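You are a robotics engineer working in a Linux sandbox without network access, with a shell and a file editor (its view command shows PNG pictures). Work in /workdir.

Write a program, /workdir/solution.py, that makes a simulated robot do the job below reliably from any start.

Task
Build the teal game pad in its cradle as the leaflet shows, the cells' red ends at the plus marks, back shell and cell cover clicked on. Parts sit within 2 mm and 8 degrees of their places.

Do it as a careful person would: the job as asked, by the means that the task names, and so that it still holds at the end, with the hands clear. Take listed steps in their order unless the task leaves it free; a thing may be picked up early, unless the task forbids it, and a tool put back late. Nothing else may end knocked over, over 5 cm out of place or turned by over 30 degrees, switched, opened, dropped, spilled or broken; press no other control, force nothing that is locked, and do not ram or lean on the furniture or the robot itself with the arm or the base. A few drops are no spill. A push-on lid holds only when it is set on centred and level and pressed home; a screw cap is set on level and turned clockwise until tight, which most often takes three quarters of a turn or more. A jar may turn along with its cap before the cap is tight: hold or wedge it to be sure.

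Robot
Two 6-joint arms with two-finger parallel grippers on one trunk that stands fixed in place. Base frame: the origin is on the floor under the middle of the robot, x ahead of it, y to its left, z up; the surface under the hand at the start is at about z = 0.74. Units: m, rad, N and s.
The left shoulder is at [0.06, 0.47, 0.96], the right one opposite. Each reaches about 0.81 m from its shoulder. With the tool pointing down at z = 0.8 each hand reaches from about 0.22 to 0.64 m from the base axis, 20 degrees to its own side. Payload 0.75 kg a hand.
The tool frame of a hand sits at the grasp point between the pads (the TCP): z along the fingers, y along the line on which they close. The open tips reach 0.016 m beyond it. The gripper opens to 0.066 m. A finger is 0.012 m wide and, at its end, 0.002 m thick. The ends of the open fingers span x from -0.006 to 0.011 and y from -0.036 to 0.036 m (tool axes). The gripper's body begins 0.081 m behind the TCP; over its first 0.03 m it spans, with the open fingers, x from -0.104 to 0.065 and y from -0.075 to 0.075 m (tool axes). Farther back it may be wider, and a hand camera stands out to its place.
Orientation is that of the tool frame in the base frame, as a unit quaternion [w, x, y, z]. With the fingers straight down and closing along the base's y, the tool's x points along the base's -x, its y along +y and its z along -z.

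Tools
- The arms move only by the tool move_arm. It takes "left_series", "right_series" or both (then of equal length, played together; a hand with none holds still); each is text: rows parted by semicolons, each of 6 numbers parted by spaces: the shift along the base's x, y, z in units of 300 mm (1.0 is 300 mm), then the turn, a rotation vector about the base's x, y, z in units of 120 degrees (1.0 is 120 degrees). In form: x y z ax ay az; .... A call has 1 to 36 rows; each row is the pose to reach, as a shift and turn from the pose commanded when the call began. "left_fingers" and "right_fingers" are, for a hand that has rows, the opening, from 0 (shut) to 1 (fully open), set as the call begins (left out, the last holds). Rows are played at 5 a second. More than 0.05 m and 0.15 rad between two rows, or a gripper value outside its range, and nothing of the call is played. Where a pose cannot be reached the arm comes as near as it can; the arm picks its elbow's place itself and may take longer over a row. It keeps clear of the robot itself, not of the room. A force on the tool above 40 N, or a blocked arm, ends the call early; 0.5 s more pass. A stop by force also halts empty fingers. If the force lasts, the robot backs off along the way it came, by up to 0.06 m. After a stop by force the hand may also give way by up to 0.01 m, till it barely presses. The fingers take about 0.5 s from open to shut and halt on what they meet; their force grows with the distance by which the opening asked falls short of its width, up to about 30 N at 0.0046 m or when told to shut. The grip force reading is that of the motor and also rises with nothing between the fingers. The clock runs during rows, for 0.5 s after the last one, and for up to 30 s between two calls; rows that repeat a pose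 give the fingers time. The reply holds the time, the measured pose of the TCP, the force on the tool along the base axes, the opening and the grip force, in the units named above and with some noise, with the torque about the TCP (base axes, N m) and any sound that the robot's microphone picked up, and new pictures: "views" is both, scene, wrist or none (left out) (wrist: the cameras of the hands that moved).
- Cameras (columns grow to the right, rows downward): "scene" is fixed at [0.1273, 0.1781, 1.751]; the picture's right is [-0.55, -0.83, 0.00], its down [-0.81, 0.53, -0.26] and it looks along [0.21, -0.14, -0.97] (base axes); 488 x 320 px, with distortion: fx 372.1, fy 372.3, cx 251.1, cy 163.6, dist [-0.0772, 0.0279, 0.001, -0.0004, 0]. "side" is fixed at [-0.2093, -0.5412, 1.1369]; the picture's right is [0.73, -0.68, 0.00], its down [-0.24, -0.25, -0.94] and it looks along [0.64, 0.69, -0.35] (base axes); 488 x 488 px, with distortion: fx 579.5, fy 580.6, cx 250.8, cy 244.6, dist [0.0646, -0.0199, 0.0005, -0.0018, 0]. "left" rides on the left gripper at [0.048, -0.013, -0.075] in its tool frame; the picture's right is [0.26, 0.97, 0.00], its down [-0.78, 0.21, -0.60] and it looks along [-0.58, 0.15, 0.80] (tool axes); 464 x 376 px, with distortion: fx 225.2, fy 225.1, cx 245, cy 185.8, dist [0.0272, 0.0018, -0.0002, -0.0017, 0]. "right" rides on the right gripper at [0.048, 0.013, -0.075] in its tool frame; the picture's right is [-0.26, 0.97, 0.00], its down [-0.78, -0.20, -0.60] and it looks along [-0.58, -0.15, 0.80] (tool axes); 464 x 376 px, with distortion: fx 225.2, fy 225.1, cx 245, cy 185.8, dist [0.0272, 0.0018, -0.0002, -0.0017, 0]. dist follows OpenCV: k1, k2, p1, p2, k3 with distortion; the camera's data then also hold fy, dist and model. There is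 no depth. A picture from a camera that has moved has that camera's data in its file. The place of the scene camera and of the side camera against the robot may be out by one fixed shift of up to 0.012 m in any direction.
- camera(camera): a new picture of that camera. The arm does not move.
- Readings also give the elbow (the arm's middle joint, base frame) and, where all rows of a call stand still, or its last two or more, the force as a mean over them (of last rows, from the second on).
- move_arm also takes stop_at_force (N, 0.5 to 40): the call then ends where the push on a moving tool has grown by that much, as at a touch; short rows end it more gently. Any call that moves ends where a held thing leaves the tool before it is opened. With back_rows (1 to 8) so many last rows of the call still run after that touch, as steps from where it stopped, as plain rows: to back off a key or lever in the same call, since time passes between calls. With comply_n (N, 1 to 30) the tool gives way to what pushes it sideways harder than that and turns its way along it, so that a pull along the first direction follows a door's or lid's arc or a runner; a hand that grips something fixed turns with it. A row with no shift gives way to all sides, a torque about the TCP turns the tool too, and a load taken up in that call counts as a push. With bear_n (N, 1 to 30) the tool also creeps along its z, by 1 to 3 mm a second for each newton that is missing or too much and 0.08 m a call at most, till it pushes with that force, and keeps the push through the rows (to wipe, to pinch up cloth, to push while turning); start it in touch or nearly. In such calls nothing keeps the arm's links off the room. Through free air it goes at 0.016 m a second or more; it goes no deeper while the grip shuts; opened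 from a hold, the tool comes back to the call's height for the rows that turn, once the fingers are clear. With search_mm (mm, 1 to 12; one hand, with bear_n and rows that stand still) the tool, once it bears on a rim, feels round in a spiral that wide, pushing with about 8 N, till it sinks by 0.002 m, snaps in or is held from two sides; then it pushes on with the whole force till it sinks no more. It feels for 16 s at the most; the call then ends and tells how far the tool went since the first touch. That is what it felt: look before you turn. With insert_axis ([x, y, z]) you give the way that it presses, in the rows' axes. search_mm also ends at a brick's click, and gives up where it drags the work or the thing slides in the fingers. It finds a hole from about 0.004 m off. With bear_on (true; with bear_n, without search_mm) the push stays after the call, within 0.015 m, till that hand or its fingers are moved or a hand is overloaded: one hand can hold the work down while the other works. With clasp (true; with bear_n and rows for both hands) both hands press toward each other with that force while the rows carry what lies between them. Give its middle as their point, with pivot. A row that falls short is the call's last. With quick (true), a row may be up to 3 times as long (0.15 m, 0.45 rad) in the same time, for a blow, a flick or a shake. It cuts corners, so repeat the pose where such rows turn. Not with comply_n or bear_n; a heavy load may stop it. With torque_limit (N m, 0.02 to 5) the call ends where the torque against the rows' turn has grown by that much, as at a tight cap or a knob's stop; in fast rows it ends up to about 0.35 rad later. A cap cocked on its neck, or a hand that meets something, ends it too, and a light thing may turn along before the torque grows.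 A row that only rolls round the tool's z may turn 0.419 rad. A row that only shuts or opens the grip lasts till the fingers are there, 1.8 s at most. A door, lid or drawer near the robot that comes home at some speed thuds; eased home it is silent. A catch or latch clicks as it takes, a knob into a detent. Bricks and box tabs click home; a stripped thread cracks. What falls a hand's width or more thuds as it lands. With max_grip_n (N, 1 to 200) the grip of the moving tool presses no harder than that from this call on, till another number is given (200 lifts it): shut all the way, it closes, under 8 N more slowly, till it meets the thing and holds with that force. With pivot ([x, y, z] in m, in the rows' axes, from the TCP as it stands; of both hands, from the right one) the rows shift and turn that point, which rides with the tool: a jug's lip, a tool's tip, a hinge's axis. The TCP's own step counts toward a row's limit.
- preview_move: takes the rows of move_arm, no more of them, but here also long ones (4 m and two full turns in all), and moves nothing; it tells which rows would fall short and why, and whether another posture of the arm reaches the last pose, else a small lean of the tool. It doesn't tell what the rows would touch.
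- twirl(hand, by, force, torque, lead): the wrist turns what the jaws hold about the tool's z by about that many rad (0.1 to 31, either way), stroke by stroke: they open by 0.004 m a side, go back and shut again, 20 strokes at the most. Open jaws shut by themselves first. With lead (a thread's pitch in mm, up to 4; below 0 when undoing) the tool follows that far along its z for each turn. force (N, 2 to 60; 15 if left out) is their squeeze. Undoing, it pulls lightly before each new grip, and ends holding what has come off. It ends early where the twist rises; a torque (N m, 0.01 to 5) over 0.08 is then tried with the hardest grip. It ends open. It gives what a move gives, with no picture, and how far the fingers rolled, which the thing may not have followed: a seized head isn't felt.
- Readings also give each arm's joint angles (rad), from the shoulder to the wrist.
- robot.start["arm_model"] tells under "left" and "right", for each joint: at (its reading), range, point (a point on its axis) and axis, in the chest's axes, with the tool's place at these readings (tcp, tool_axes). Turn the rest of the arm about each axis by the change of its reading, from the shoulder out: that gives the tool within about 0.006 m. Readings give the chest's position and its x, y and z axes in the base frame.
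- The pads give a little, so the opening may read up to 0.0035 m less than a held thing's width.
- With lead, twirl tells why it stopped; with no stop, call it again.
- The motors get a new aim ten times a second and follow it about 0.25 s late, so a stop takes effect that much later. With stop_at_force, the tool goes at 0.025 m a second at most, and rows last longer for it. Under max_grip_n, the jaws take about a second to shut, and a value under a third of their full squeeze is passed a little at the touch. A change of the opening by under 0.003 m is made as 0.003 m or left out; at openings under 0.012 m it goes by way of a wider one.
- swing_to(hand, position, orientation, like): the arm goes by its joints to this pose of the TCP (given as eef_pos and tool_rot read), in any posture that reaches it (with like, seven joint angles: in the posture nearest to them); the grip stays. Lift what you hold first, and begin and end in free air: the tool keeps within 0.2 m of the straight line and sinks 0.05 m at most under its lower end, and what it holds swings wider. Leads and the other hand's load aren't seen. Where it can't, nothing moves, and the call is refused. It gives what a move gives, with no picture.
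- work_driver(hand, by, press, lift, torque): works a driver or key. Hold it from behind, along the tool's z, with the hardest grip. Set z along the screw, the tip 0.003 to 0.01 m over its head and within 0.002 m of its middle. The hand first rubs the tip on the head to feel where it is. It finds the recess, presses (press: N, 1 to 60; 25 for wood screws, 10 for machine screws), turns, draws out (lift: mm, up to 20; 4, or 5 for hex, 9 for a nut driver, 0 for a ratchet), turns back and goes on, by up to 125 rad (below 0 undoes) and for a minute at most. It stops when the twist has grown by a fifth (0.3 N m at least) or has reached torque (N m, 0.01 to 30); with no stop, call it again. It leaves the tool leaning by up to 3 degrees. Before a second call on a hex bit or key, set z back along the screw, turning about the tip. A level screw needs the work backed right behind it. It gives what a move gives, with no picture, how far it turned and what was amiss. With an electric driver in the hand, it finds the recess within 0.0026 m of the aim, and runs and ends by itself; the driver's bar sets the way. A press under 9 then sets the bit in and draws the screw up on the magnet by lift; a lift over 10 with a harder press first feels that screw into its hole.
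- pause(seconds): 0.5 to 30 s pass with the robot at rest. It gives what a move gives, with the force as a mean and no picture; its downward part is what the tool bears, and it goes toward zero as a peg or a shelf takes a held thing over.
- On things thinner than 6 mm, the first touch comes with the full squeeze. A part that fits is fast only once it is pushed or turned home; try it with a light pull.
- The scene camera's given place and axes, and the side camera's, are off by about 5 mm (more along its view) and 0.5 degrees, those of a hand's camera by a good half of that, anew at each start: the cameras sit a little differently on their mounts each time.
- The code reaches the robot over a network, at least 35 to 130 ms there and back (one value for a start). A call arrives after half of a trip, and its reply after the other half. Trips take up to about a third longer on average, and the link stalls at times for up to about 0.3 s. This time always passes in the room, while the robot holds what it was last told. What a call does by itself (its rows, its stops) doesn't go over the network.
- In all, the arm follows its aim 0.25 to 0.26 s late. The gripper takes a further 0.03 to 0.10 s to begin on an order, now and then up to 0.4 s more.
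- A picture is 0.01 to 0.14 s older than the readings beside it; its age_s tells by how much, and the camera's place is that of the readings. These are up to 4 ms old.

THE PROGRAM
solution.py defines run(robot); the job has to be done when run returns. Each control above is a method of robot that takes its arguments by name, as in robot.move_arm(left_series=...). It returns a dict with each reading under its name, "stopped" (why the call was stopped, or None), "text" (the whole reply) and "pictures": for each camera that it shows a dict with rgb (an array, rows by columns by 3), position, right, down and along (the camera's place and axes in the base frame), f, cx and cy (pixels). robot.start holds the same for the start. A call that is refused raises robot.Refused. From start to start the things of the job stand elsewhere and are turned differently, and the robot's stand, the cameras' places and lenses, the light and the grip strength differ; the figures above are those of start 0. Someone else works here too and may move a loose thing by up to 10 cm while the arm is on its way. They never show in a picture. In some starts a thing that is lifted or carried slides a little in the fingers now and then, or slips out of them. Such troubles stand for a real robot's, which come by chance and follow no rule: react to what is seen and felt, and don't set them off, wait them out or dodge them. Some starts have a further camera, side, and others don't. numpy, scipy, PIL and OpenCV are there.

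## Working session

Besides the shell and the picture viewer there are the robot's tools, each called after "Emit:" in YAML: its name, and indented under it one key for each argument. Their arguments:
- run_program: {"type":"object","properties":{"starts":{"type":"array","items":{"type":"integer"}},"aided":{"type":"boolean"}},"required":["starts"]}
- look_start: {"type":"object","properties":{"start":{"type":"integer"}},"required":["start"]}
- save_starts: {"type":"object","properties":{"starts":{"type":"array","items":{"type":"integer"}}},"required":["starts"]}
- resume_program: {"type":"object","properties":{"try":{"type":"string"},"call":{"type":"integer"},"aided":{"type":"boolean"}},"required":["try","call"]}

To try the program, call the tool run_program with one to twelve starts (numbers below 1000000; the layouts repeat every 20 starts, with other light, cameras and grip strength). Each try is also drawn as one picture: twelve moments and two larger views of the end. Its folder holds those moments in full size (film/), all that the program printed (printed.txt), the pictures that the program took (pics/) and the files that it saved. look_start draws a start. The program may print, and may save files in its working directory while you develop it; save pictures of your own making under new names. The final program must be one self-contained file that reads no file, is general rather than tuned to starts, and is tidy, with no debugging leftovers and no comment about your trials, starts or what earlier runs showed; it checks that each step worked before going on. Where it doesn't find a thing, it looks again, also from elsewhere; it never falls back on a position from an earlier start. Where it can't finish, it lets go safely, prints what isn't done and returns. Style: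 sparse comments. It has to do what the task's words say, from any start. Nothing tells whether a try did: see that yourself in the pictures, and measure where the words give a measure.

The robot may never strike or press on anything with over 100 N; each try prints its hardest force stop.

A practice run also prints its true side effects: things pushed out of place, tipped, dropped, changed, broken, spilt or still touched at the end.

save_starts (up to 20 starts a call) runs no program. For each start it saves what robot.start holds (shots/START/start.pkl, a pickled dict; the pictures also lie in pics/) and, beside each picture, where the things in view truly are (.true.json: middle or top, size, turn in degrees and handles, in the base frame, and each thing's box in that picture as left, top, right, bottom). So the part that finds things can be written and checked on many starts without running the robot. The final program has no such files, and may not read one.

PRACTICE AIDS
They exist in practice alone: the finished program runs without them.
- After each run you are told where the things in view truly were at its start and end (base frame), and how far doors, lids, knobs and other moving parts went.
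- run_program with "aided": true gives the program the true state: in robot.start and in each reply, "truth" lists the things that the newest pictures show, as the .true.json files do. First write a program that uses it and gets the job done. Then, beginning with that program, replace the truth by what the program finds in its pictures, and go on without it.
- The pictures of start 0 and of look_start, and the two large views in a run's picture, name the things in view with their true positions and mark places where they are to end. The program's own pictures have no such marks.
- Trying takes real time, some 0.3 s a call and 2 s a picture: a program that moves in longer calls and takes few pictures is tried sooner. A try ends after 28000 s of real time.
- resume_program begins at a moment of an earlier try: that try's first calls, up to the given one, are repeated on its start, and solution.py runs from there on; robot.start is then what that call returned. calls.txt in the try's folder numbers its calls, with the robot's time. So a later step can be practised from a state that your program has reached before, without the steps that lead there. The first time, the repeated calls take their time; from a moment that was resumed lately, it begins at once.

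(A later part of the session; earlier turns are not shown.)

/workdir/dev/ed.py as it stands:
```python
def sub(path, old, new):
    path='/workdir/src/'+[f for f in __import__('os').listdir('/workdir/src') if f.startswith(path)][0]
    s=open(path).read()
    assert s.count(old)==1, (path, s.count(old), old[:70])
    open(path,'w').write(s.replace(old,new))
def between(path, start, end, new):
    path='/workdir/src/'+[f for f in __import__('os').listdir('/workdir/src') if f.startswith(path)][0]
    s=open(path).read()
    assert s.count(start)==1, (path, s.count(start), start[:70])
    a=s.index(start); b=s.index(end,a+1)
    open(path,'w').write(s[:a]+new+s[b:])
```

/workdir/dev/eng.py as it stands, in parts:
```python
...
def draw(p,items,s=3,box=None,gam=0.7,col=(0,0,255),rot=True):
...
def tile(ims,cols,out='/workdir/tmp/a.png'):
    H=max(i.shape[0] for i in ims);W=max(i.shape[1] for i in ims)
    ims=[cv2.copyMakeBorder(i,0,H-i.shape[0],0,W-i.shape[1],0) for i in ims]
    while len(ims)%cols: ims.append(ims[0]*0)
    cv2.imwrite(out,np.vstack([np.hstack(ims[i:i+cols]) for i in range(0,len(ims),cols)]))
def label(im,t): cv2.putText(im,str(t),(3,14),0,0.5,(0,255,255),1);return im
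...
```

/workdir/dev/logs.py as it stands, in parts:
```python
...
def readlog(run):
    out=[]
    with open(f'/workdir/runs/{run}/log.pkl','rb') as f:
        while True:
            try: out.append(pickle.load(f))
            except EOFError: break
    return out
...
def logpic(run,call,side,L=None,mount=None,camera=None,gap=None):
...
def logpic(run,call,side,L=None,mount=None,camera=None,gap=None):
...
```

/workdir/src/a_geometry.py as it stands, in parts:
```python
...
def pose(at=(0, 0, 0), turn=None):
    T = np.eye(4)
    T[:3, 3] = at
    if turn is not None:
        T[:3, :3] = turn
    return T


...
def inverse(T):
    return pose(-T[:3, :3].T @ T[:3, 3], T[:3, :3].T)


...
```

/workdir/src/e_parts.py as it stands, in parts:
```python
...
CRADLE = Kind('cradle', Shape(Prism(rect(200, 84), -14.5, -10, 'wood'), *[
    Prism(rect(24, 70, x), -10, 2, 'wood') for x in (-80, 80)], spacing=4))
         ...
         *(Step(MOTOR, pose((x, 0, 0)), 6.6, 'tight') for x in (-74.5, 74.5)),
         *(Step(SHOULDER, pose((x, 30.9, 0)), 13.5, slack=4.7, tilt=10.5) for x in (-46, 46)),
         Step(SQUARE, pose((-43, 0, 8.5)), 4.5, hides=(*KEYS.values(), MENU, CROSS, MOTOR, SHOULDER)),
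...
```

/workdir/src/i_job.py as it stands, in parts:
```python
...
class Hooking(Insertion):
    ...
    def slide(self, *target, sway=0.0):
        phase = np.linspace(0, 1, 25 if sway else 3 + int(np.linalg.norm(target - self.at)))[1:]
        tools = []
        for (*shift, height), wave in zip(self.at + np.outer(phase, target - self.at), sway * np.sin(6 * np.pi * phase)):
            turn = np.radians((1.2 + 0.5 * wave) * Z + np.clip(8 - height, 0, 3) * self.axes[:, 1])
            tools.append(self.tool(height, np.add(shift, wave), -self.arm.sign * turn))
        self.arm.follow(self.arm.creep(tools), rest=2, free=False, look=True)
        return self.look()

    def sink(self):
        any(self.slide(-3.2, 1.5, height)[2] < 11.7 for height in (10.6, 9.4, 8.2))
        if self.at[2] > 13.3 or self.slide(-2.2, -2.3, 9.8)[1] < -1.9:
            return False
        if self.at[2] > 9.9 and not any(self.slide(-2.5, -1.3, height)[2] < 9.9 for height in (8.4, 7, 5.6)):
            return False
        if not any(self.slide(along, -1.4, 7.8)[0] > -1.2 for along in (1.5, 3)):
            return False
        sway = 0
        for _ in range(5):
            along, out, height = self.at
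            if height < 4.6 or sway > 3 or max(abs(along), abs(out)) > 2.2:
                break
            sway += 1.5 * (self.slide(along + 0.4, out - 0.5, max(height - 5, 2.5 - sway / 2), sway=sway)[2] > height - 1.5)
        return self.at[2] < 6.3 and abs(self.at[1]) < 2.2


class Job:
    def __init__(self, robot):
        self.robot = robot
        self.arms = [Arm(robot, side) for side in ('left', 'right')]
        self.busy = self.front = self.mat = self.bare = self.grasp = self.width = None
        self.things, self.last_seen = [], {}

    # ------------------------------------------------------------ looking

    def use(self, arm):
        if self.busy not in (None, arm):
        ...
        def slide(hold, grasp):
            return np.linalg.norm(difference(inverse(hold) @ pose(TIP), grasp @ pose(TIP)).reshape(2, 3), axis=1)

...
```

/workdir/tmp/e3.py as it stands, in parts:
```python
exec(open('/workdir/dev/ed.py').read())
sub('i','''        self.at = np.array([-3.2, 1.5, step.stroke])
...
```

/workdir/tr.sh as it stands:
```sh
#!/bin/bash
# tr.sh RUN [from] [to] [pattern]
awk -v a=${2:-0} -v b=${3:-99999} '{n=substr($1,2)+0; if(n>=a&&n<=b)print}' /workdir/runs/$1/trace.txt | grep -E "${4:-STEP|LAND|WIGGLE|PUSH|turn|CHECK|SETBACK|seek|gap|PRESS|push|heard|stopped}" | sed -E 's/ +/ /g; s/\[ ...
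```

```bash
cd /workdir && W=150 ./tr.sh 027_start70 600 700 "." | grep -v "push" | head -100
```

```text
[602] base 0.7 430 [0.5 0.05 -0.05 -0.08 0.03 0.17]
[604] base 0.68 333 [-0.47 -1.28 -0.29 -0.05 0.02 0.22]
[605] base 0.72 531 [0.03 0.72 0.14 0.23 -0.03 -0.11]
[605] CHECK cell 0.77 [-0.67 -0.3 7.03 0.07 0.78 -0.68] [0.81, 0.85, 0.75]
[606] base 0.78 448 [0.16 -0.3 -0.18 0.02 -0.02 0.02]
[609] PRESS cell left 12.78 1.36
[612] {'heard': 'snap'}
[614] REVIEW
[615] base 0.6 507 [-1.73 2.07 -3.22 0.03 -0.11 -0.28]
[616] base 0.52 314 [1.1 0.68 2.14 -0.13 0.18 -0.26]
[617] base 0.6 466 [-0.81 -1.85 1.78 0.21 -0.04 0.12]
[618] base 0.71 585 [0.07 1.37 -0.64 0.19 0.06 -0.09]
[619] base 0.61 288 [0.12 -1.99 -6.05 -0.35 0.07 -0.02]
[621] base 0.45 507 [3.29 0.44 1.56 -0.02 0.12 0.22]
[622] base 0.5 301 [-2.56 3.84 0.23 0.08 -0.17 -0.11]
[624] base 0.56 466 [0.73 -3.41 -1.19 -0.07 -0.04 0.01]
[624] CHECK board 0.61 [0.01 -0.52 4.35 0.6 -0.24 0.32] [0.71, 0.64, 0.74, 0.67, 0.73]
[625] base 0.48 506 [-2.51 -0.96 1.2 -0.26 0.09 -0.21]
[626] base 0.58 598 [1.63 -0.46 -1.76 0.07 0.02 0.16]
[627] base 0.64 361 [-0.93 2.31 6.61 0.18 -0.15 0.02]
[627] CHECK board 0.52 [-1.55 -0.18 4.86 0.5 -0.04 0.44] [0.75, 0.74, 0.46]
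[629] base 0.69 320 [0.46 -0.48 0.61 -0.15 -0.01 -0.06]
[631] base 0.76 492 [-0.09 0.31 -0.46 -0.1 0.09 0.02]
[631] CHECK board 0.53 [-0.86 -0.23 3.32 0.51 0.48 0.47] [0.75, 0.74, 0.46, 0.58, 0.73]
[631] SETBACK the board does not sit right
[631] STEP board left 6.36 seat lean 18.51 18.0 [522.85 48.24 778.29] width 56.2 True at [0. -10.13 6.34]
[632] see 0.75 338 [0.23 -1.43 -4.23 -0.6 -0.28 -0.16]
[633] see 0.76 561 [0.22 0.16 0.17 0.11 0.01 -0.01]
[634] see 0.78 530 [-0.14 -0.02 0.03 0.04 -0.02 0.03]
[635] see 0.76 521 [-0.27 0.11 -0.03 0.04 -0.1 0.01]
[636] gap 54.8 56.2 32.8 miss [0.52 1.03 -0.69 -0.26 0.27 -0.29]
[637] held 0.73 585 [0.11 0.09 -0.14 -0.29 -0.13 -0.12]
[638] held 0.77 588 [0.02 -0.01 -0.03 0.02 0.12 -0.03]
[638] base 0.82 292 [0.72 -0.25 0.03 0.14 0.04 -0.02]
[638] RUN board [-3.64 -0.12 24.72 0.22 -0.07 0.22] [-8.55 1.81 0.1]
[639] held 0.71 588 [0.04 -0. -0.02 -0.05 0.04 0.]
[639] base 0.75 312 [-0.15 0.1 -0.32 -0.03 -0.02 -0.05]
[639] RUN board [0.75 -0.15 16.99 -0.12 -0.1 -0.13] [-9.18 0.42 0.]
[640] held 0.69 588 [-0. -0.01 0. 0.05 0.02 0.02]
[640] base 0.78 333 [0.18 -0.15 0.11 0.07 -0.03 -0.02]
[640] RUN board [0.73 -0.19 11.52 -0.35 -0.17 -0.25] [2.42 0.31 1.5]
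[641] held 0.71 584 [-0.07 0.01 -0.01 -0.02 -0.45 -0.]
[641] base 0.79 420 [-0.23 -0.11 -0.04 -0.03 0.04 0.04]
[641] RUN board [0.9 -0.41 9.41 -0.11 0.41 -0.06] [-4.37 0.48 0.4]
[642] held 0.78 548 [0.08 0. 0. 0.06 0.43 -0.02]
[642] base 0.74 496 [-0.09 0.09 0.07 0.07 -0.03 -0.03]
[642] LOWER board [-0.44 0.15 2.93 0.03 -0.23 0.09] [2.37 0.67 0.9]
[643] held 0.71 505 [-0.02 0.03 0.03 -0.02 -0.03 0.01]
[643] base 0.77 548 [0.86 -0.1 0.02 -0.11 -0.06 0.03]
[643] LOWER board [0.15 -0.31 0.66 -0.24 -0.06 0.15] [-3.89 0.11 1.9]
[646] base 0.75 303 [0.04 -0.82 0.27 -0.06 0.03 -0.03]
[647] base 0.78 341 [0.08 -0.1 -0.22 -0.07 -0.05 -0.]
[648] base 0.72 306 [-1.06 0.51 0.16 0.24 0.11 0.06]
[648] CHECK board 0.71 [0.36 0.29 -0.71 0.83 -0.21 0.22] [0.75, 0.78, 0.71]
[648] REVIEW
[649] base 0.69 518 [0.91 -0.79 0.58 -0.14 -0.21 -0.05]
[650] base 0.7 548 [-0.92 0.91 -1.2 0.18 0.17 0.04]
[651] base 0.6 467 [-0.28 -1.21 1.71 -0.13 0.06 -0.16]
[652] base 0.72 580 [0.77 1.39 -1.86 0.49 -0.02 0.12]
[653] base 0.55 338 [-0.23 0.26 -1.82 -0.24 0.19 0.36]
[655] base 0.67 317 [-0.36 -0.98 2.51 -0.22 -0.31 -0.31]
[656] base 0.69 536 [0.78 -0.23 -0.68 -0.47 0.04 -0.15]
[658] base 0.75 469 [0.24 0.06 0.7 0.52 -0. 0.14]
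[658] CHECK board 0.73 [0.59 0.56 0.1 0.73 -0.33 0.2] [0.69, 0.77, 0.73, 0.78, 0.74]
[658] CHECK motor 0.62 [0.9 -0.06 1.28 -0.66 -2.3 -0.02] [0.73, 0.74, 0.5, 0.45, 0.79]
[658] CHECK motor 0.7 [-0.08 -0.24 -0.55 0.07 0.52 0.02] [0.7, 0.82, 0.76, 0.71, 0.79]
[658] STEP back shell left 15.99 seat lean 30.16 30.07 [650.97 60.85 755.58] width 59.2 True at [58.4 -1. 20.27]
[659] see 0.89 303 [1.15 0.28 -0.17 -0.37 -0.08 -0.1]
[660] see 0.86 325 [0.01 -0.06 -0.02 -0.16 -0.07 -0.05]
[661] see 0.71 275 [-0.21 0.21 0.16 -0.01 -0.03 0.]
[662] see 0.68 271 [0.11 0.02 -0.05 0.03 0.04 0.02]
[663] gap 58.3 59.2 19.3 miss [-1.93 -0.63 0.03 0.03 -0.22 -0.05]
[664] held 0.58 237 [4.41 -0.58 2.96 0.2 5.75 -0.02]
[665] held 0.56 236 [-0.04 -0.12 0.02 -0.1 -0.08 -0.05]
[665] base 0.67 438 [-0.46 0.29 0.55 0.11 0.12 0.07]
[665] RUN back shell [-37.68 -32.1 25.2 0.18 -0.1 0.01] [4.11 0.1 0.1]
[666] held 0.6 231 [-0.04 -0.05 0.03 -0.36 -0.16 -0.02]
[666] base 0.51 175 [-0.44 0.06 -0.15 -0.07 -0.08 0.01]
[666] RUN back shell [-0.41 -0.18 29.27 -0.54 0.06 -0.22] [-2.57 -0.45 0.8]
[667] held 0.61 230 [-0.03 0.01 -0.01 -0.09 -0.09 -0.01]
[667] base 0.27 122 [0.01 0.5 -0.18 -0.06 0.03 -0.03]
[667] RUN back shell [-0.96 0.18 13.92 0.02 0.24 -0.08] [-5.05 1.08 0.3]
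[668] held 0.6 231 [0.02 0.1 -0.04 -0. -0. 0.04]
[668] base 0.39 141 [0.34 -0.44 0.17 -0.05 0.03 0.06]
[668] RUN back shell [-0.65 -0.19 7.24 0.08 0.14 0.11] [-3.76 -0.18 1.]
[669] held 0.61 230 [-0.05 -0.14 0.05 0.12 -0.05 0.01]
[669] base 0.45 157 [2.86 -1.51 -0.24 0.02 -0.03 -0.06]
[669] RUN back shell [-2.48 -1.42 6.54 -0.03 -0.01 -0.03] [0.49 -0.09 1.1]
[670] held 0.6 232 [0.02 0. -0.01 0.18 0.08 0.]
[670] base 0.4 93 [-3.32 0.9 -0.96 -0.02 0.04 -0.06]
[670] LOWER back shell [5.17 3.89 2.76 0.13 -0.53 0.43] [-7.27 0.4 3.]
[673] held 0.6 230 [-0.01 -0.06 0.06 -0.08 -0.07 -0.02]
[673] base 0.45 127 [1.11 0.13 0.52 0. -0.01 -0.11]
[673] RUN back shell [2.34 -1.93 18.08 -0.49 -0.06 0.02] [7.78 -0.21 -2.5]
[674] held 0.58 231 [0.02 0.08 -0.04 -0.03 0.04 -0.01]
[674] base 0.34 121 [-0.4 0.05 -0.02 -0.01 0.01 -0.03]
[674] RUN back shell [-0.6 0.63 12.12 0.01 -0.08 0.25] [-1.43 -0.22 0.3]
[675] held 0.59 233 [-0.04 0.11 -0.09 0.12 -0.13 0.05]
[675] base 0.48 162 [2.91 -0.35 -0.05 0.01 -0.1 0.25]
[675] RUN back shell [-2.94 -1.11 7.87 0.43 0.16 -0.33] [-6.25 -0.57 1.6]
```

```bash
cd /workdir && cat dev/show.py | head -40; sed -n 95,217p src/c_vision.py; python dev/show.py 027_start70 "[615,619,621,627]" "s=2,cols=2,half=(130,100),gam=.7"
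```

```text
exec(open('/workdir/dev/logs.py').read())
K={k.name:k for k in [*KEYS.values(),MENU,CROSS,MOTOR,SHOULDER,SQUARE,NARROW,BOARD,CELL,BACK,COVER,FRONT]}
def show(run,cs,s=3,half=(70,60),cols=4,full=False,plain=False,only=None,gam=.7,on=False):
    L=readlog(run);ims=[]
    for c in cs:
        S=[l for l in L if l['what']=='sight' and l['call']==c]
        call=[l for l in L if l['what']=='call' and l['call']==c][0]
        if not call['reply'].get('pictures'): continue
        side=S[0]['side'] if S else next(iter(call['reply']['pictures']))
        mount=([l['mount'] for l in L if l['what']=='sight' and l['side']==side]+[dummy_arm(side).mount])[0]
        p=logpic(run,c,side,L,mount,S[0]['camera'] if S else None)
        if only: S=[l for l in S if only in l['kind']]
        items=[(K[l['kind']].shape,inverse(p.pose)@l['pose']) for l in S]
        tip=p.project(carry(inverse(mount),TIP))-(0,15)
        if on and S: tip=p.pixels(carry(S[0]['pose'],K[S[0]['kind']].shape.middle))
        f=np.vstack([np.linspace(a,b,8) for a,b in zip(finger_section(16.5),np.roll(finger_section(16.5),2,0))])
        items.append(p.project(carry(inverse(mount),on_fingers(f,p.gap).reshape(-1,3))))
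        box=None if full else np.r_[tip-half,tip+half]
        ims.append(label(draw(p,[] if plain else items,s,box,gam),f'{c} '+' '.join(f"{l['kind'][:4]}:{l['support']:.2f}" for l in S)))
    tile(ims,cols)
if __name__=='__main__':
    a=sys.argv;o=eval('dict('+(a[3] if len(a)>3 else '')+')');show(a[1],eval(a[2]),**o)
    crowded &= abs(((shape.points[k[a]] - shape.points[k[b]]) * unit(shape.first + shape.second)[k[a]]).sum(1)) > 0.4
    return np.delete(k, a[crowded])


def edge_frames(picture, T, points, tangents):
    """Camera-frame points, their pixels and the edges' normals in the picture."""
    P = carry(T, points)
    uv = picture.project(P)
    along = unit(picture.project(P + 0.1 * tangents @ T[:3, :3].T) - uv)
    return P, uv, along[:, ::-1] * (1, -1)


def nearest_edges(picture, uv, normals, spread):
    """For each pixel the offset along its normal to the likeliest edge, and that edge's strength."""
    reach = np.ceil(2.2 * spread + 1.5)
    t = np.arange(-reach, reach + 0.25, 0.5)
    line = uv[:, None] + normals[:, None] * t[:, None]
    side = normals[:, None, ::-1] * (1, -1)
    profile = sum(sample(picture.tones, line + k * side) for k in (-1.2, 0, 1.2)) / 3
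    slope = np.linalg.norm(profile[:, 2:] - profile[:, :-2], axis=2)
    left, mid, right = slope[:, :-2], slope[:, 1:-1], slope[:, 2:]
    peaks = (mid >= left) & (mid > right) & picture.clear(line[:, 2:-2], 1)
    worth = peaks * mid ** 2 / (mid ** 2 + 6 ** 2) * mid ** 0.3 * np.exp(-0.5 * (t[2:-2] / spread) ** 2)
    rows, best = np.arange(len(uv)), worth.argmax(1)
    a, b, c = left[rows, best], mid[rows, best], right[rows, best]
    offset = t[2:-2][best] + 0.25 * (a - c) / np.minimum(a - 2 * b + c, -1e-6)
    found = worth[rows, best] > 0
    return np.where(found, offset, 0), b * found


def pixel_motion(picture, T, P, normals):
    """How far a nudge of T moves the points P along their normals, in pixels."""
    across = normals * picture.focal / P[:, 2:]
    by_point = np.c_[across, -(across * P[:, :2]).sum(1) / P[:, 2]]
    return np.c_[by_point, np.cross(P - T[:3, 3], by_point)]


def edge_equations(picture, T, points, tangents, spread):
    """Residuals in pixels, their weights, and their derivatives by a nudge of T."""
    P, uv, normals = edge_frames(picture, T, points, tangents)
    offset, strength = nearest_edges(picture, uv, normals, spread)
    return offset, strength ** 2 / (strength ** 2 + 5 ** 2), pixel_motion(picture, T, P, normals)


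@dataclass
class Sighting:
    """A pose fitted in one picture, with its information matrix, and the share and amount of edges that bear it out."""
    picture: Picture
    pose: np.ndarray
    information: np.ndarray
    support: float
    count: int
    evidence: float = 0.0

    def __post_init__(self):
        self.camera = self.picture.pose.copy()
        self.pose = pose(self.pose[:3, 3], spin(spin_of(self.pose)))


def doubt(across, height, tilt, yaw):
    """An information matrix from standard deviations in mm and degrees."""
    return np.diag(np.r_[across, across, height, np.radians([tilt, tilt, yaw])] ** -2.0)


def both(R):
    return np.kron(np.eye(2), R)


def fit(picture, shape, start, prior, spreads=(4, 2.5, 1.5, 1, 0.8), others=(), mean=None):
    """Moves the shape from its start till its edges lie on the picture's; all poses are in the base frame."""
    back = inverse(picture.pose)
    axes = both(back[:3, :3])
    T, mean, prior = back @ start, back @ (start if mean is None else mean), axes @ prior @ axes.T
    others = [(other, back @ U) for other, U in others]
    for index, spread in enumerate(spreads):
        if index % 2 == 0:
            k = distinct_edges(picture, shape, T, visible_edges(picture, shape, T, others))
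            if len(k) < 12:
                return Sighting(picture, start, np.zeros((6, 6)), 0.0, 0)
            k = k[::len(k) // 600 + 1]
        for _ in range(2):
            offset, weight, J = edge_equations(picture, T, shape.points[k], shape.tangents[k], spread)
            step, pull = np.zeros(6), prior @ difference(mean, T)
            for _ in range(3):
                w = weight / (1 + ((offset - J @ step) / (0.6 * spread + 0.1)) ** 2) ** 2
                H = J.T @ (J * w[:, None])
                step = np.linalg.solve(H + prior, J.T @ (w * offset) + pull)
            T = nudged(T, step)
    merit, uv = weight * np.exp(-0.5 * ((offset - J @ step) / 0.7) ** 2), picture.project(carry(T, shape.points[k]))
    evidence = ((merit - 0.1) / cKDTree(uv).query_ball_point(uv, 1.8, return_length=True)).sum()
    return Sighting(picture, picture.pose @ T, axes.T @ H @ axes, merit.mean(), len(k), evidence)


def sweep(picture, shape, T, radius, others=()):
    """The level shift of T within the radius at which its edges best meet the picture's: (merit, pose)."""
    back = inverse(picture.pose)
    k = visible_edges(picture, shape, back @ T, [(other, back @ U) for other, U in others])
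    if len(k) < 12:
        return 0.0, T
    k = k[::len(k) // 120 + 1]
    P, uv, normals = edge_frames(picture, back @ T, shape.points[k], shape.tangents[k])
    motion = np.stack([picture.project(P + back[:3, axis]) - uv for axis in (0, 1)])
    pitch = 1.5 / np.linalg.norm(motion, axis=2).mean()
    line = np.arange(-(radius // pitch), radius // pitch + 1) * pitch
    shifts = np.stack(np.meshgrid(line, line), -1).reshape(-1, 2)
    shifts = shifts[np.linalg.norm(shifts, axis=1) <= radius]
    at = np.clip(uv + 0.5 + np.tensordot(shifts, motion, 1), 0, picture.size - 1).astype(int)
    direction = np.round(np.arctan2(normals[:, 1], normals[:, 0]) * 8 / np.pi).astype(int) % 8
    column, row = at[..., 0], at[..., 1]
    merit = np.where(picture.masked[row, column], 50, picture.edge_maps[direction, row, column]).mean(1) / 255
    merit *= 1 - 0.08 * (shifts ** 2).sum(1) / max(radius, 1) ** 2
    best = merit.argmax()
    return merit[best], shifted(T, np.r_[shifts[best], 0])


def squareness(picture, T):
    """How clearly a square shows at the origin of T, as a complex number with four times its turn as the angle."""
    line = np.linspace(-7, 7, 57)
    patch = np.stack([*np.meshgrid(line, line), np.zeros((57, 57))], -1)
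    pixels = picture.pixels(carry(T, patch))
    down, across = np.gradient(cv2.GaussianBlur(sample(picture.tones, pixels).mean(2), (0, 0), 1.2))
    slope = (across + 1j * down) * picture.clear(pixels) * (np.linalg.norm(patch, axis=2) < 6.5)
    return (slope ** 4 / (abs(slope) ** 2 + 1e-9)).sum() / ((abs(slope) ** 2).sum() + 1e-9)
```

View /workdir/tmp/a.png

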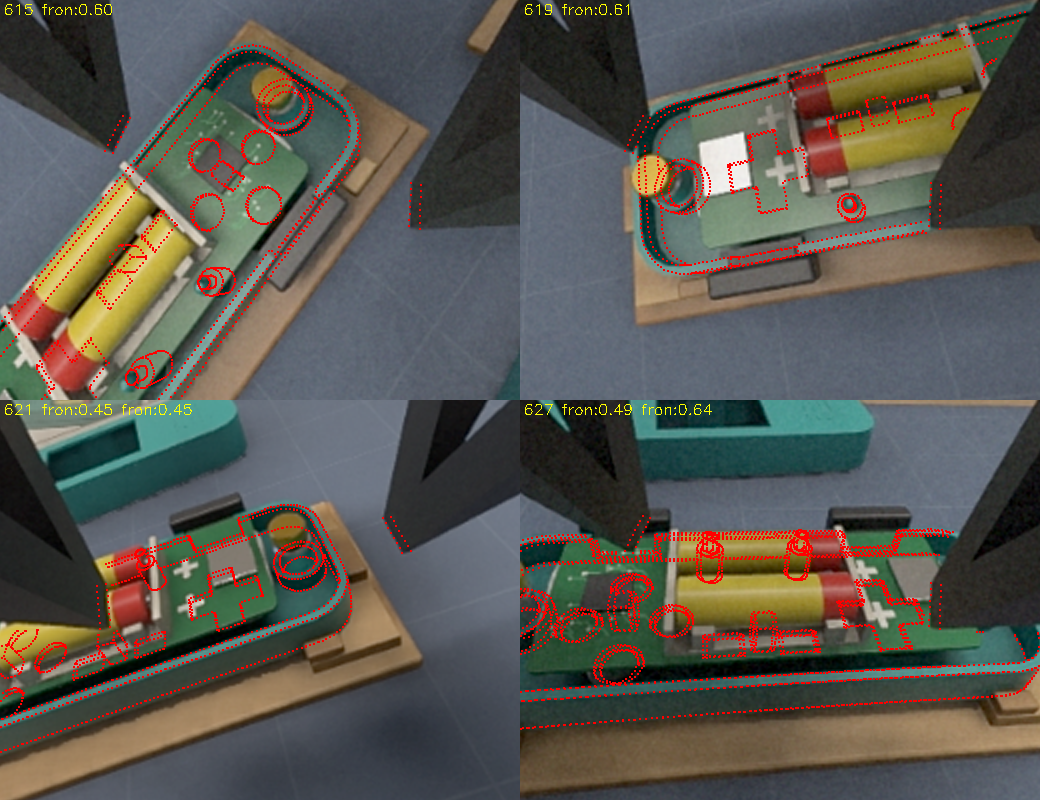

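```bash
cd /workdir && W=120 ./tr.sh 027_start65 612 640 "." | grep -v "see " | head -48; python dev/show.py 027_start65 "[388,527,567,569,623,625]" "s=3,cols=3,half=(58,55),gam=.55"
```

```text
[612] STEP shoulder key right 5.09 seat lean 6.0 12.23 [349.95 -149.43 747.1] width 31.7 True at [0. 3.34 10.65]
[617] gap 30.7 31.7 33.3 miss [-0.06 -0.34 0.52 0. 0.22 0.12]
[618] held 0.69 138 [-0.11 -0.24 -0.08 -0.07 0.8 0.07]
[619] held 0.6 138 [0.15 -0.08 0.07 -0.06 0.62 0.06]
[619] base 0.59 527 [0.34 0.34 0.6 0.14 -0.36 0.15]
[619] RUN shoulder key [0.46 -2.22 34.52 -0.35 -0.3 -1.47] [-1.21 0.9 1.2]
[620] held 0.56 134 [-0.13 -0.07 -0.05 0. 0.94 -0.02]
[620] base 0.59 378 [-0.4 0.54 0.33 -0.13 0.29 0.2]
[620] RUN shoulder key [-0.13 -1.37 22.88 -0.15 -1.45 -1.27] [3.52 -4.18 0.41]
[621] held 0.52 133 [0. 0.02 0.02 -0.01 0.54 0.01]
[621] base 0.59 352 [0.15 0.04 0.16 -0.03 0.07 0.14]
[621] RUN shoulder key [-1. -2.19 17.31 -0.11 -0.57 -1.34] [6.43 -6.97 0.53]
[622] held 0.51 133 [0.06 0.2 0.06 0.13 0.41 -0.2]
[622] base 0.61 229 [-0.12 0.03 0.06 -0.02 0.03 0.02]
[622] RUN shoulder key [-2.47 1.27 13.85 0.2 -0.52 -1.08] [6.62 -6.37 1.63]
[623] held 0.55 133 [0.01 0.02 0.01 0.05 0.17 -0.1]
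[623] base 0.59 210 [-0.05 0.38 0.1 -0. -0.02 0.05]
[623] SLIDE shoulder key [-3.94 2.35 12.85 0.39 -0.5 -1.36] [7.33 -8.56 3.03]
[624] held 0.52 132 [-0.13 -0.05 -0.07 -0.04 -0.31 0.04]
[624] base 0.59 207 [-0.12 0.3 -0.01 -0.05 0.01 0.04]
[624] SLIDE shoulder key [-3.77 2.68 12.79 0.21 0.31 -1.32] [6.03 -7.97 2.63]
[625] held 0.55 132 [-0.07 0.08 -0.02 -0.06 -0.23 0.11]
[625] base 0.6 199 [0.09 -0.02 -0.03 -0.02 0.05 0.04]
[625] SLIDE shoulder key [-3.96 3.67 12.79 0.23 0.29 -1.41] [8.42 -7.95 5.23]
[626] held 0.57 132 [-0.02 0. -0. -0.07 -0.24 0.09]
[626] base 0.6 202 [-0.59 -0.17 0.04 -0.1 0. -0.13]
[626] SLIDE shoulder key [-3.56 3.33 12.6 -0.16 0.62 -1.23] [0.58 1.42 7.3]
[627] held 0.49 132 [-0.05 -0.03 -0.03 0.02 -0.19 -0.05]
[627] base 0.61 223 [-0.24 -0.15 0.01 0.09 -0.02 -0.13]
[627] SLIDE shoulder key [-1.81 1.4 12.59 -0.94 1.16 -0.98] [4.12 -5.28 3.32]
[628] held 0.52 127 [-1.35 -0.01 -0.83 0.01 -9.94 -0.07]
[628] base 0.59 197 [0.6 0.23 -0.25 0.07 -0. 0.13]
[628] SLIDE shoulder key [-1.82 1.43 12.65 -1.38 10.1 0.23] [5.81 -4.87 5.22]
[629] held 0.41 131 [-0.06 -0.07 -0.05 0. -1.23 -0.03]
[629] base 0.65 155 [0.58 -0.18 -0.02 -0.12 0.08 -0.06]
[629] SLIDE shoulder key [-2.7 2.21 13.18 -6.9 5.71 -1.59] [1.78 -0.28 9.]
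[632] held 0.53 135 [-0.13 -0.06 -0.08 0.01 0.74 -0.09]
[632] base 0.66 277 [0.64 1.66 -0.31 0.03 -0.21 0.17]
[632] RUN shoulder key [0.71 -1.92 27.39 -0.06 -0.32 -1.51] [-7.33 6.67 -1.43]
[633] held 0.58 146 [0.03 -0.1 0.01 0.02 0.67 -0.06]
[633] base 0.66 229 [-0.2 0.01 -0.1 0.05 0.1 -0.04]
[633] RUN shoulder key [-0.02 -1.04 23.65 -0.04 -0.84 -1.49] [6.03 -6.47 1.62]
[634] held 0.57 146 [0.02 0.05 0.02 -0.02 0.91 -0.]
[634] base 0.61 213 [-0.47 -0.41 -0.13 -0.13 0.07 -0.09]
[634] RUN shoulder key [-1.57 0.07 17.58 0.2 -1.1 -1.04] [5.53 -6.87 1.22]
[635] held 0.47 140 [0.02 0.06 0.02 0.03 -0.22 -0.06]
[635] base 0.58 214 [0.11 -0.04 0.14 0.05 0.01 -0.03]
[635] RUN shoulder key [-2.12 -0.24 15.06 0.09 0.02 -0.86] [5.63 -6.48 -0.28]
```

View /workdir/tmp/a.png

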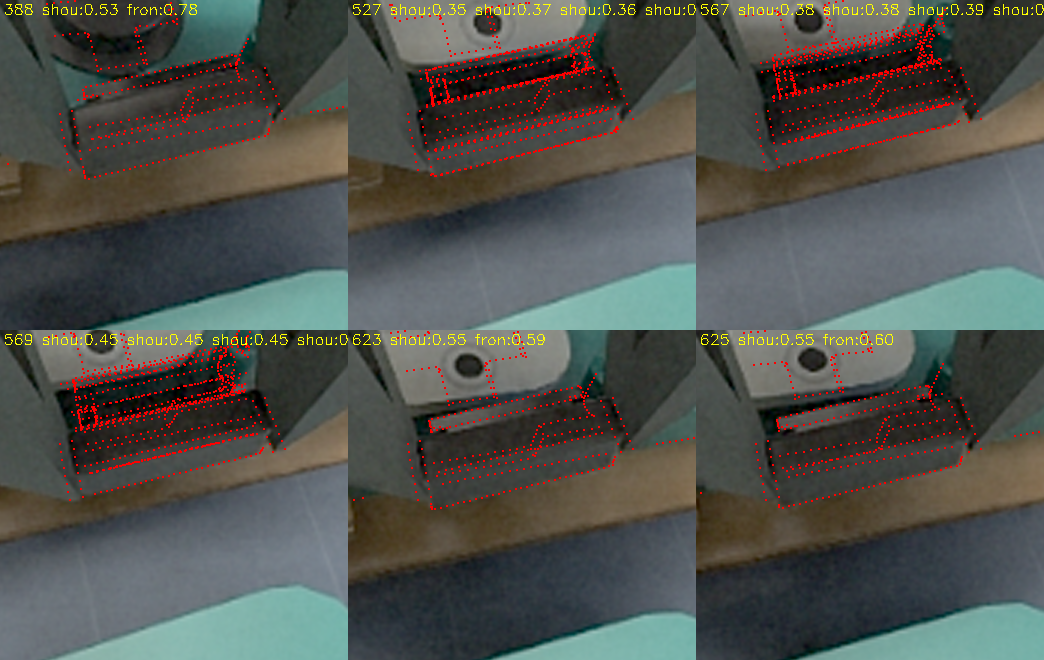

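```bash
cd /workdir && python - <<'E'
exec(open('/workdir/dev/ed.py').read())
sub('e',"pose((x, 30.9, 0)), 13.5, slack=4.7, tilt=10.5)","pose((x, 30.9, 1.5)), 12, slack=3.2, tilt=10.5)")
sub('i',"np.clip(8 - height, 0, 3)","np.clip(6.5 - height, 0, 3)")
between('i',"        any(self.slide(-3.2, 1.5, height)[2] < 11.7","\n\nclass Job","""        any(self.slide(-3.2, 1.5, height)[2] < 10.2 for height in (9.1, 7.9, 6.7))
        if self.at[2] > 11.8 or self.slide(-2.2, -2.3, 8.3)[1] < -1.9:
            return False
        if self.at[2] > 8.4 and not any(self.slide(-2.5, -1.3, height)[2] < 8.4 for height in (6.9, 5.5, 4.1)):
            return False
        if not any(self.slide(along, -1.4, 6.3)[0] > -1.2 for along in (1.5, 3)):
            return False
        sway = 0
        for _ in range(5):
            along, out, height = self.at
            if height < 3.1 or sway > 3 or max(abs(along), abs(out)) > 2.2:
                break
            sway += 1.5 * (self.slide(along + 0.4, out - 0.5, max(height - 5, 1 - sway / 2), sway=sway)[2] > height - 1.5)
        return self.at[2] < 4.8 and abs(self.at[1]) < 2.2
""")
E
cat dev/logs.py; sed -n 1,94p src/c_vision.py; grep -n "def levelled" -A5 src/a_geometry.py;  grep -n "^class Shape" -A75 src/a_geometry.py
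```

```text
exec(open('/workdir/dev/eng.py').read())
def readlog(run):
    out=[]
    with open(f'/workdir/runs/{run}/log.pkl','rb') as f:
        while True:
            try: out.append(pickle.load(f))
            except EOFError: break
    return out
def dummy_arm(side):
    a=Arm.__new__(Arm);a.side=side;a.sign=-1 if side=='left' else 1;a.shoulder=np.array([60.0, -470.0 * a.sign, 960.0]);a.errors=np.zeros(6)
    along = unit([-0.577, -0.1528 * a.sign, 0.8024]);right = unit(np.cross(along, Z))
    a.nominal_mount = pose((48.2, 12.7 * a.sign, -74.7), np.c_[right, np.cross(along, right), along]);a.mount=a.nominal_mount
    return a
def logpic(run,call,side,L=None,mount=None,camera=None,gap=None):
    c=[l for l in L if l['what']=='call' and l['call']==call][0]
    s=dict(c['reply']['pictures'][side]);n=sum(1 for l in L if l['what']=='call' and l['call']<=call and side in (l['reply'].get('pictures') or {}))
    files=sorted(glob.glob(f'/workdir/runs/{run}/pics/*_{side}.png'),key=lambda f:int(f.split('/')[-1].split('_')[0]))
    if not files[0].split('/')[-1].startswith('000'): n-=1
    s['rgb']=cv2.imread(files[n])[:,:,::-1].copy()
    p=Picture(s);p.gap=1000*c['reply'][side+'_finger_gap']
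    if camera is not None: p.pose=camera
    if mount is not None: mask_fingers(p,mount,p.gap)
    return p
def logpic(run,call,side,L=None,mount=None,camera=None,gap=None):
    c=[l for l in L if l['what']=='call' and l['call']==call][0]
    s=dict(c['reply']['pictures'][side]);n=sum(1 for l in L if l['what']=='call' and l['call']<=call and side in (l['reply'].get('pictures') or {}))
    files=sorted(glob.glob(f'/workdir/runs/{run}/pics/*_{side}.png'),key=lambda f:int(f.split('/')[-1].split('_')[0]))
    n-=0 if side in (L[0]['reply'].get('pictures') or {}) else 1
    s['rgb']=cv2.imread(files[n])[:,:,::-1].copy()
    p=Picture(s);p.gap=1000*c['reply'][side+'_finger_gap']
    if camera is not None: p.pose=camera
    if mount is not None: mask_fingers(p,mount,p.gap)
    return p
def arms_of(run):
    st=pickle.load(open(sorted(glob.glob(f'/workdir/runs/{run}/states/*.pkl'))[0],'rb'));A={k:dummy_arm(k) for k in('left','right')}
    for a,(d,_) in zip(A.values(),st['arms']): a.mount,a.errors,a.mat=d['mount'],d['errors'],d['mat']
    return A
def posed(run,call,L,A):
    c=[l for l in L if l['what']=='call' and l['call']==call][0];side=next(iter(c['reply']['pictures']));a=A[side]
    p=logpic(run,call,side,L,a.mount);p.arm=a;p.q=a.backward(p.read@inverse(a.nominal_mount));p.pose=a.tool_at(p.q)@a.mount;p.call=call
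    return p


# ---------------------------------------------------------------- pictures

class Picture:
    """One picture of a hand camera, with the camera's pose in the base frame."""

    def __init__(self, shot):
        self.rgb = np.ascontiguousarray(shot['rgb'])
        self.size = np.array(self.rgb.shape[1::-1])
        self.focal = np.array([shot['f'], shot.get('fy', shot['f'])], float)
        self.centre = np.array([shot['cx'], shot['cy']], float)
        self.dist = np.array(shot.get('dist', np.zeros(5)), float)
        u, _, vt = np.linalg.svd(np.array([shot['right'], shot['down'], shot['along']]).T)
        self.read = pose(np.array(shot['position']) * 1000, u @ vt)
        self.pose = self.read.copy()
        self.tones = 12 * np.sqrt(self.smooth + 12)
        self.masked = np.zeros(self.rgb.shape[:2], np.uint8)
        self.gain = np.ones(3, np.float32)

    @property
    def smooth(self):
        return cv2.GaussianBlur(self.rgb.astype(np.float32), (0, 0), 0.7)

    def colours(self, pixels):
        """Hue in degrees, chroma and value at the pixels."""
        rgb = ((sample(self.tones, pixels) / 12) ** 2 - 12) * self.gain
        colours = cv2.cvtColor(rgb.reshape(1, -1, 3), cv2.COLOR_RGB2HSV).reshape(rgb.shape)
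        colours[..., 1] *= colours[..., 2]
        return colours

    @cached_property
    def edge_maps(self):
        """For eight directions, how clear an edge across that direction lies near each pixel."""
        gx, gy = (cv2.Sobel(self.tones, cv2.CV_32F, *order) / 8 for order in ((1, 0), (0, 1)))
        slopes = [np.linalg.norm(gx * np.cos(a) + gy * np.sin(a), axis=2) for a in np.arange(8) * np.pi / 8]
        pure = [np.maximum(slopes[k] - slopes[k - 4], 0).astype(np.float32) for k in range(8)]
        return np.array([cv2.dilate(255 * m / (m + 4), np.ones((3, 3))) for m in pure], np.uint8)

    def project(self, points):
        """Pixels of points given in the camera's frame."""
        k1, k2, p1, p2 = self.dist[:4]
        x, y = (np.clip(points[..., k] / np.maximum(points[..., 2], 1), -3, 3) for k in (0, 1))
        r = x * x + y * y
        gain = 1 + r * (k1 + r * k2)
        return np.stack([x * gain + 2 * p1 * x * y + p2 * (r + 2 * x * x),
                         y * gain + 2 * p2 * x * y + p1 * (r + 2 * y * y)], -1) * self.focal + self.centre

    def pixels(self, points):
        return self.project(carry(inverse(self.pose), points))

    def rays(self, pixels):
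        K = np.array([[self.focal[0], 0, self.centre[0]], [0, self.focal[1], self.centre[1]], [0, 0, 1]])
        flat = cv2.undistortPoints(np.asarray(pixels, float).reshape(-1, 1, 2), K, self.dist).reshape(-1, 2)
        return unit(np.c_[flat, np.ones(len(flat))]) @ self.pose[:3, :3].T

    def on_plane(self, pixels, height):
        rays, eye = self.rays(pixels), self.pose[:3, 3]
        return eye + rays * ((height - eye[2]) / np.minimum(rays[:, 2], -0.05))[:, None]

    def framed(self, pixels, margin=3):
        return ((pixels >= margin) & (pixels < self.size - margin - 1)).all(-1)

    def clear(self, pixels, margin=3):
        """Which pixels lie in the picture and beside the fingers."""
        at = np.clip(pixels + 0.5, 0, self.size - 1).astype(int)
        return self.framed(pixels, margin) & (self.masked[at[..., 1], at[..., 0]] == 0)


def sample(image, pixels):
    flat = pixels.reshape(-1, pixels.shape[-2], 2).astype(np.float32)
    values = cv2.remap(image, flat, None, cv2.INTER_LINEAR, borderMode=cv2.BORDER_REPLICATE)
    return values.reshape(pixels.shape[:-1] + image.shape[2:])


def visible_edges(picture, shape, T, others=()):
    """Indices of the shape's edge points that the picture shows; poses are in the camera's frame."""
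    k = shape.facing(inverse(T)[:3, 3])
    k = k[picture.clear(picture.project(carry(T, shape.points[k])))]
    for other, U in others:
        back = inverse(U)
        k = k[~other.hides(carry(back @ T, shape.points[k] + 0.45 * shape.free[k]), back[:3, 3])]
    return k


def distinct_edges(picture, shape, T, k):
    """Drops the creases that run so close to another edge that the picture cannot part them."""
    _, uv, normals = edge_frames(picture, T, shape.points[k], shape.tangents[k])
    way = inverse(T)[:3, 3] - shape.points[k]
    crease = ((way * shape.first[k]).sum(1) > 0) == ((way * shape.second[k]).sum(1) > 0)
    a, b = cKDTree(uv).query_pairs(4.5, output_type='ndarray').T
    a, b = np.r_[a, b], np.r_[b, a]
    apart = abs(((uv[a] - uv[b]) * normals[a]).sum(1))
    crowded = (apart > 0.5) & (apart < 3.5) & (abs((normals[a] * normals[b]).sum(1)) > 0.9) & crease[a]
80:def levelled(T):
81-    return turned(Z, heading(T), T[:3, 3])
82-
83-
84-def heading(T):
85-    return np.degrees(np.arctan2(T[1, 0], T[0, 0]))
117:class Shape:
118-    """A rigid thing as a stack of prisms: its solid, its edges and points on its skin."""
119-    CELL = 0.2
120-
121-    def __init__(self, *prisms, spacing=1.0):
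122-        self.prisms, self.spacing = prisms, spacing
123-        flat = np.vstack([p.outline for p in prisms])
124-        self.levels = np.unique([(p.low, p.high) for p in prisms])
125-        self.low = np.r_[flat.min(0), self.levels[0]]
126-        self.high = np.r_[flat.max(0), self.levels[-1]]
127-        self.middle = (self.low + self.high) / 2
128-        self.radius = np.linalg.norm(self.high - self.middle)
129-        self._fill()
130-        self._trace()
131-
132-    def _fill(self):
133-        size = np.ceil((self.high - self.low)[:2] / self.CELL).astype(int) + 5
134-        self.grid = np.zeros((len(self.levels) + 1, size[1], size[0]), np.uint8)
135-        for index, p in enumerate(self.prisms, 1):
136-            mask = np.zeros(self.grid.shape[1:], np.uint8)
137-            for ring, value in [(p.outline, 1)] + [(hole, 0) for hole in p.holes]:
138-                corners = ((ring - self.low[:2]) / self.CELL + 2) * 16
139-                cv2.fillPoly(mask, [np.round(corners).astype(np.int32)], value, shift=4)
140-            first, last = np.searchsorted(self.levels, (p.low, p.high)) + 1
141-            self.grid[first:last, mask > 0] = index
142-
143-    def inside(self, points):
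144-        """The number of the prism at each point, or 0."""
145-        cell = (points[..., :2] - self.low[:2]) / self.CELL + 2.5
146-        column = np.clip(cell[..., 0].astype(int), 0, self.grid.shape[2] - 1)
147-        row = np.clip(cell[..., 1].astype(int), 0, self.grid.shape[1] - 1)
148-        return self.grid[np.searchsorted(self.levels, points[..., 2]), row, column]
149-
150-    def _along(self, a, b):
151-        n = max(1, round(np.linalg.norm(b - a) / self.spacing))
152-        return a + (b - a) * ((np.arange(n) + 0.5) / n)[:, None]
153-
154-    def _trace(self):
155-        rows = []
156-
157-        def add(a, b, first, second, smooth):
158-            points = self._along(a, b)
159-            rows.append(np.c_[points, np.tile(np.r_[unit(b - a), first, second, smooth], (len(points), 1))])
160-
161-        for p in self.prisms:
162-            for ring in [p.outline] + [hole[::-1] for hole in p.holes] if p.drawn != 'none' else []:
163-                after = np.roll(ring, -1, 0)
164-                outward = np.cross(unit(np.c_[after - ring, np.zeros(len(ring))]), Z)
165-                for a, b, out, before in zip(ring, after, outward, np.roll(outward, 1, 0)):
166-                    add(np.r_[a, p.high], np.r_[b, p.high], Z, out, False)
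167-                    if p.drawn == 'all':
168-                        add(np.r_[a, p.low], np.r_[b, p.low], -Z, out, False)
169-                    if p.drawn == 'all' and p.high - p.low > 1.7:
170-                        add(np.r_[a, p.low], np.r_[a, p.high], before, out, before @ out > 0.9)
171-        rows = np.vstack(rows)
172-        points, first, second, smooth = rows[:, :3], rows[:, 6:9], rows[:, 9:12], rows[:, 12] > 0
173-        sides = np.stack([a * first + b * second for a in (1, -1) for b in (1, -1)])
174-        around = self.inside(points + 0.4 * sides)
175-        filled = (around > 0).sum(0)
176-        colours = np.array([''] + [p.colour for p in self.prisms])[around]
177-        painted = (filled == 2) & np.any([(colours[k] != colours[3]) & (around[k] > 0) for k in range(3)], 0)
178-        self.kept = np.where(smooth, around[0] == 0, (filled % 2 == 1) | painted)
179-        free = unit(np.where(smooth[:, None], sides[0], (sides * (around == 0)[..., None]).sum(0)))
180-        self.all_points = points
181-        self.points, self.tangents, self.first, self.second, self.smooth, self.free = (
182-            a[self.kept] for a in (points, rows[:, 3:6], first, second, smooth, free))
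183-
184-    @cached_property
185-    def skin(self):
186-        """Points about a millimetre apart on the surface, in mixed order, their normals and the numbers of their prisms."""
187-        counts = np.ceil((self.high - self.low) / 0.9).astype(int)
188-        lines = [np.linspace(a + 0.15, b - 0.15, n + 1) for a, b, n in zip(self.low, self.high, counts)]
189-        lattice = np.stack(np.meshgrid(*lines, indexing='ij'), -1)
190-        number = self.inside(lattice)
191-        empty = np.pad(number == 0, 1, constant_values=True)
192-        sides = [(sign * np.eye(3)[k], np.roll(empty, -sign, k)[1:-1, 1:-1, 1:-1]) for k in range(3) for sign in (1, -1)]
```

```bash
cd /workdir && grep -n "def fitpar" -A32 dev/eng.py; cat > dev/t93.py <<'E'
exec(open('/workdir/dev/logs.py').read())
def goodviews(run,lo=0,hi=999,least=.74,count=380):
    L=readlog(run);out=[]
    for l in L:
        if l['what']=='sight' and l['kind']=='front shell' and lo<=l['call']<=hi and l['support']>least and l['count']>count and not (out and out[-1].call==l['call']):
            p=logpic(run,l['call'],l['side'],L,l['mount'],inverse(l['pose'])@l['camera']);p.call=l['call'];out.append(p)
    return out
if __name__=='__main__':
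    V=goodviews('027_start64',60,130);print([(p.call,p.pose[:3,3].round()) for p in V])
    V=[V[k] for k in np.linspace(0,len(V)-1,4).astype(int)]
    tile([label(draw(p,[(CRADLE.shape,inverse(p.pose))],1.5,None,.7),str(p.call)) for p in V],2)
E
python dev/t93.py
```

```text
70:def fitpar(mk,par,free,obs,spreads,verbose=True,sig=1.0):
71-    """obs: list of [picture,T,(prior mean T, info 6x6) or None, others]"""
72-    par=dict(par)
73-    for sp in spreads:
74-        sh,D=parjac(mk,par,free);n=len(free);H=np.eye(n)/sig**2*30;g=np.zeros(n);keep=[];scs=[]
75-        for o in obs:
76-            p,T=o[0],o[1];k=visible_edges(p,sh,T,o[3] if len(o)>3 else ());k=distinct_edges(p,sh,T,k) if len(k) else k
77-            if len(k)<10: keep.append(None);continue
78-            r,w,J=edge_equations(p,T,sh.points[k],sh.tangents[k],sp)
79-            Jp=np.einsum('ni,nik->nk',J[:,:3]@T[:3,:3],D[k]);W=w/(1+(r/(0.7*sp))**2)**2
80-            A=J.T@(J*W[:,None])+np.diag([.01]*3+[30]*3);b=J.T@(W*r)
81-            if len(o)>2 and o[2] is not None: A=A+o[2][1];b=b+o[2][1]@difference(o[2][0],T)
82-            B=J.T@(Jp*W[:,None]);Ai=np.linalg.inv(A)
83-            H+=Jp.T@(Jp*W[:,None])-B.T@Ai@B;g+=Jp.T@(W*r)-B.T@Ai@b;keep.append((Ai,b,B));scs.append((w*(abs(r)<.6)).mean())
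84-        d=np.linalg.solve(H,g)
85-        for f,x in zip(free,d): par[f]=round(float(par[f]+x),3)
86-        for o,kp in zip(obs,keep):
87-            if kp: o[1]=nudged(o[1],kp[0]@(kp[1]-kp[2]@d))
88-        if verbose: print(sp,round(np.mean(scs),3),round(abs(d).max(),2) if n else 0,end=' | ')
89-    print('\n',par);print('sd',{f:round(float(x),2) for f,x in zip(free,np.sqrt(np.diag(np.linalg.inv(H))))})
90-    return par
91-class _R: pass
92-def loadrun(run):
93-    L=pickle.load(open(f'/workdir/runs/{run}/log.pkl','rb'));r=_R();r.start=L[0]['r']
94-    arms={k:Arm(r,k) for k in ('left','right')};out=[]
95-    for l in L:
96-        p=arms[l['side']].note(l['r'])
97-        if p is not None: p.tag=l['tag'];p.l=l;p.side=l['side'];p.run=run;out.append(p)
98-    return arms,out
99-def ticks(im,s,box,step=20):
100-    for x in range(int(box[0])//step*step,int(box[2]),step):
101-        X_=int((x-box[0])*s+(s-1)/2);cv2.line(im,(X_,0),(X_,6),(0,255,255));cv2.putText(im,str(x),(X_-10,18),0,.35,(0,255,255))
102-    for y in range(int(box[1])//step*step,int(box[3]),step):
[(66, array([-25.,  13., 125.])), (67, array([-66.,  47., 147.])), (125, array([-30.,  15., 140.])), (128, array([ 76.,   7., 131.])), (130, array([-121.,    0.,  127.]))]
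```

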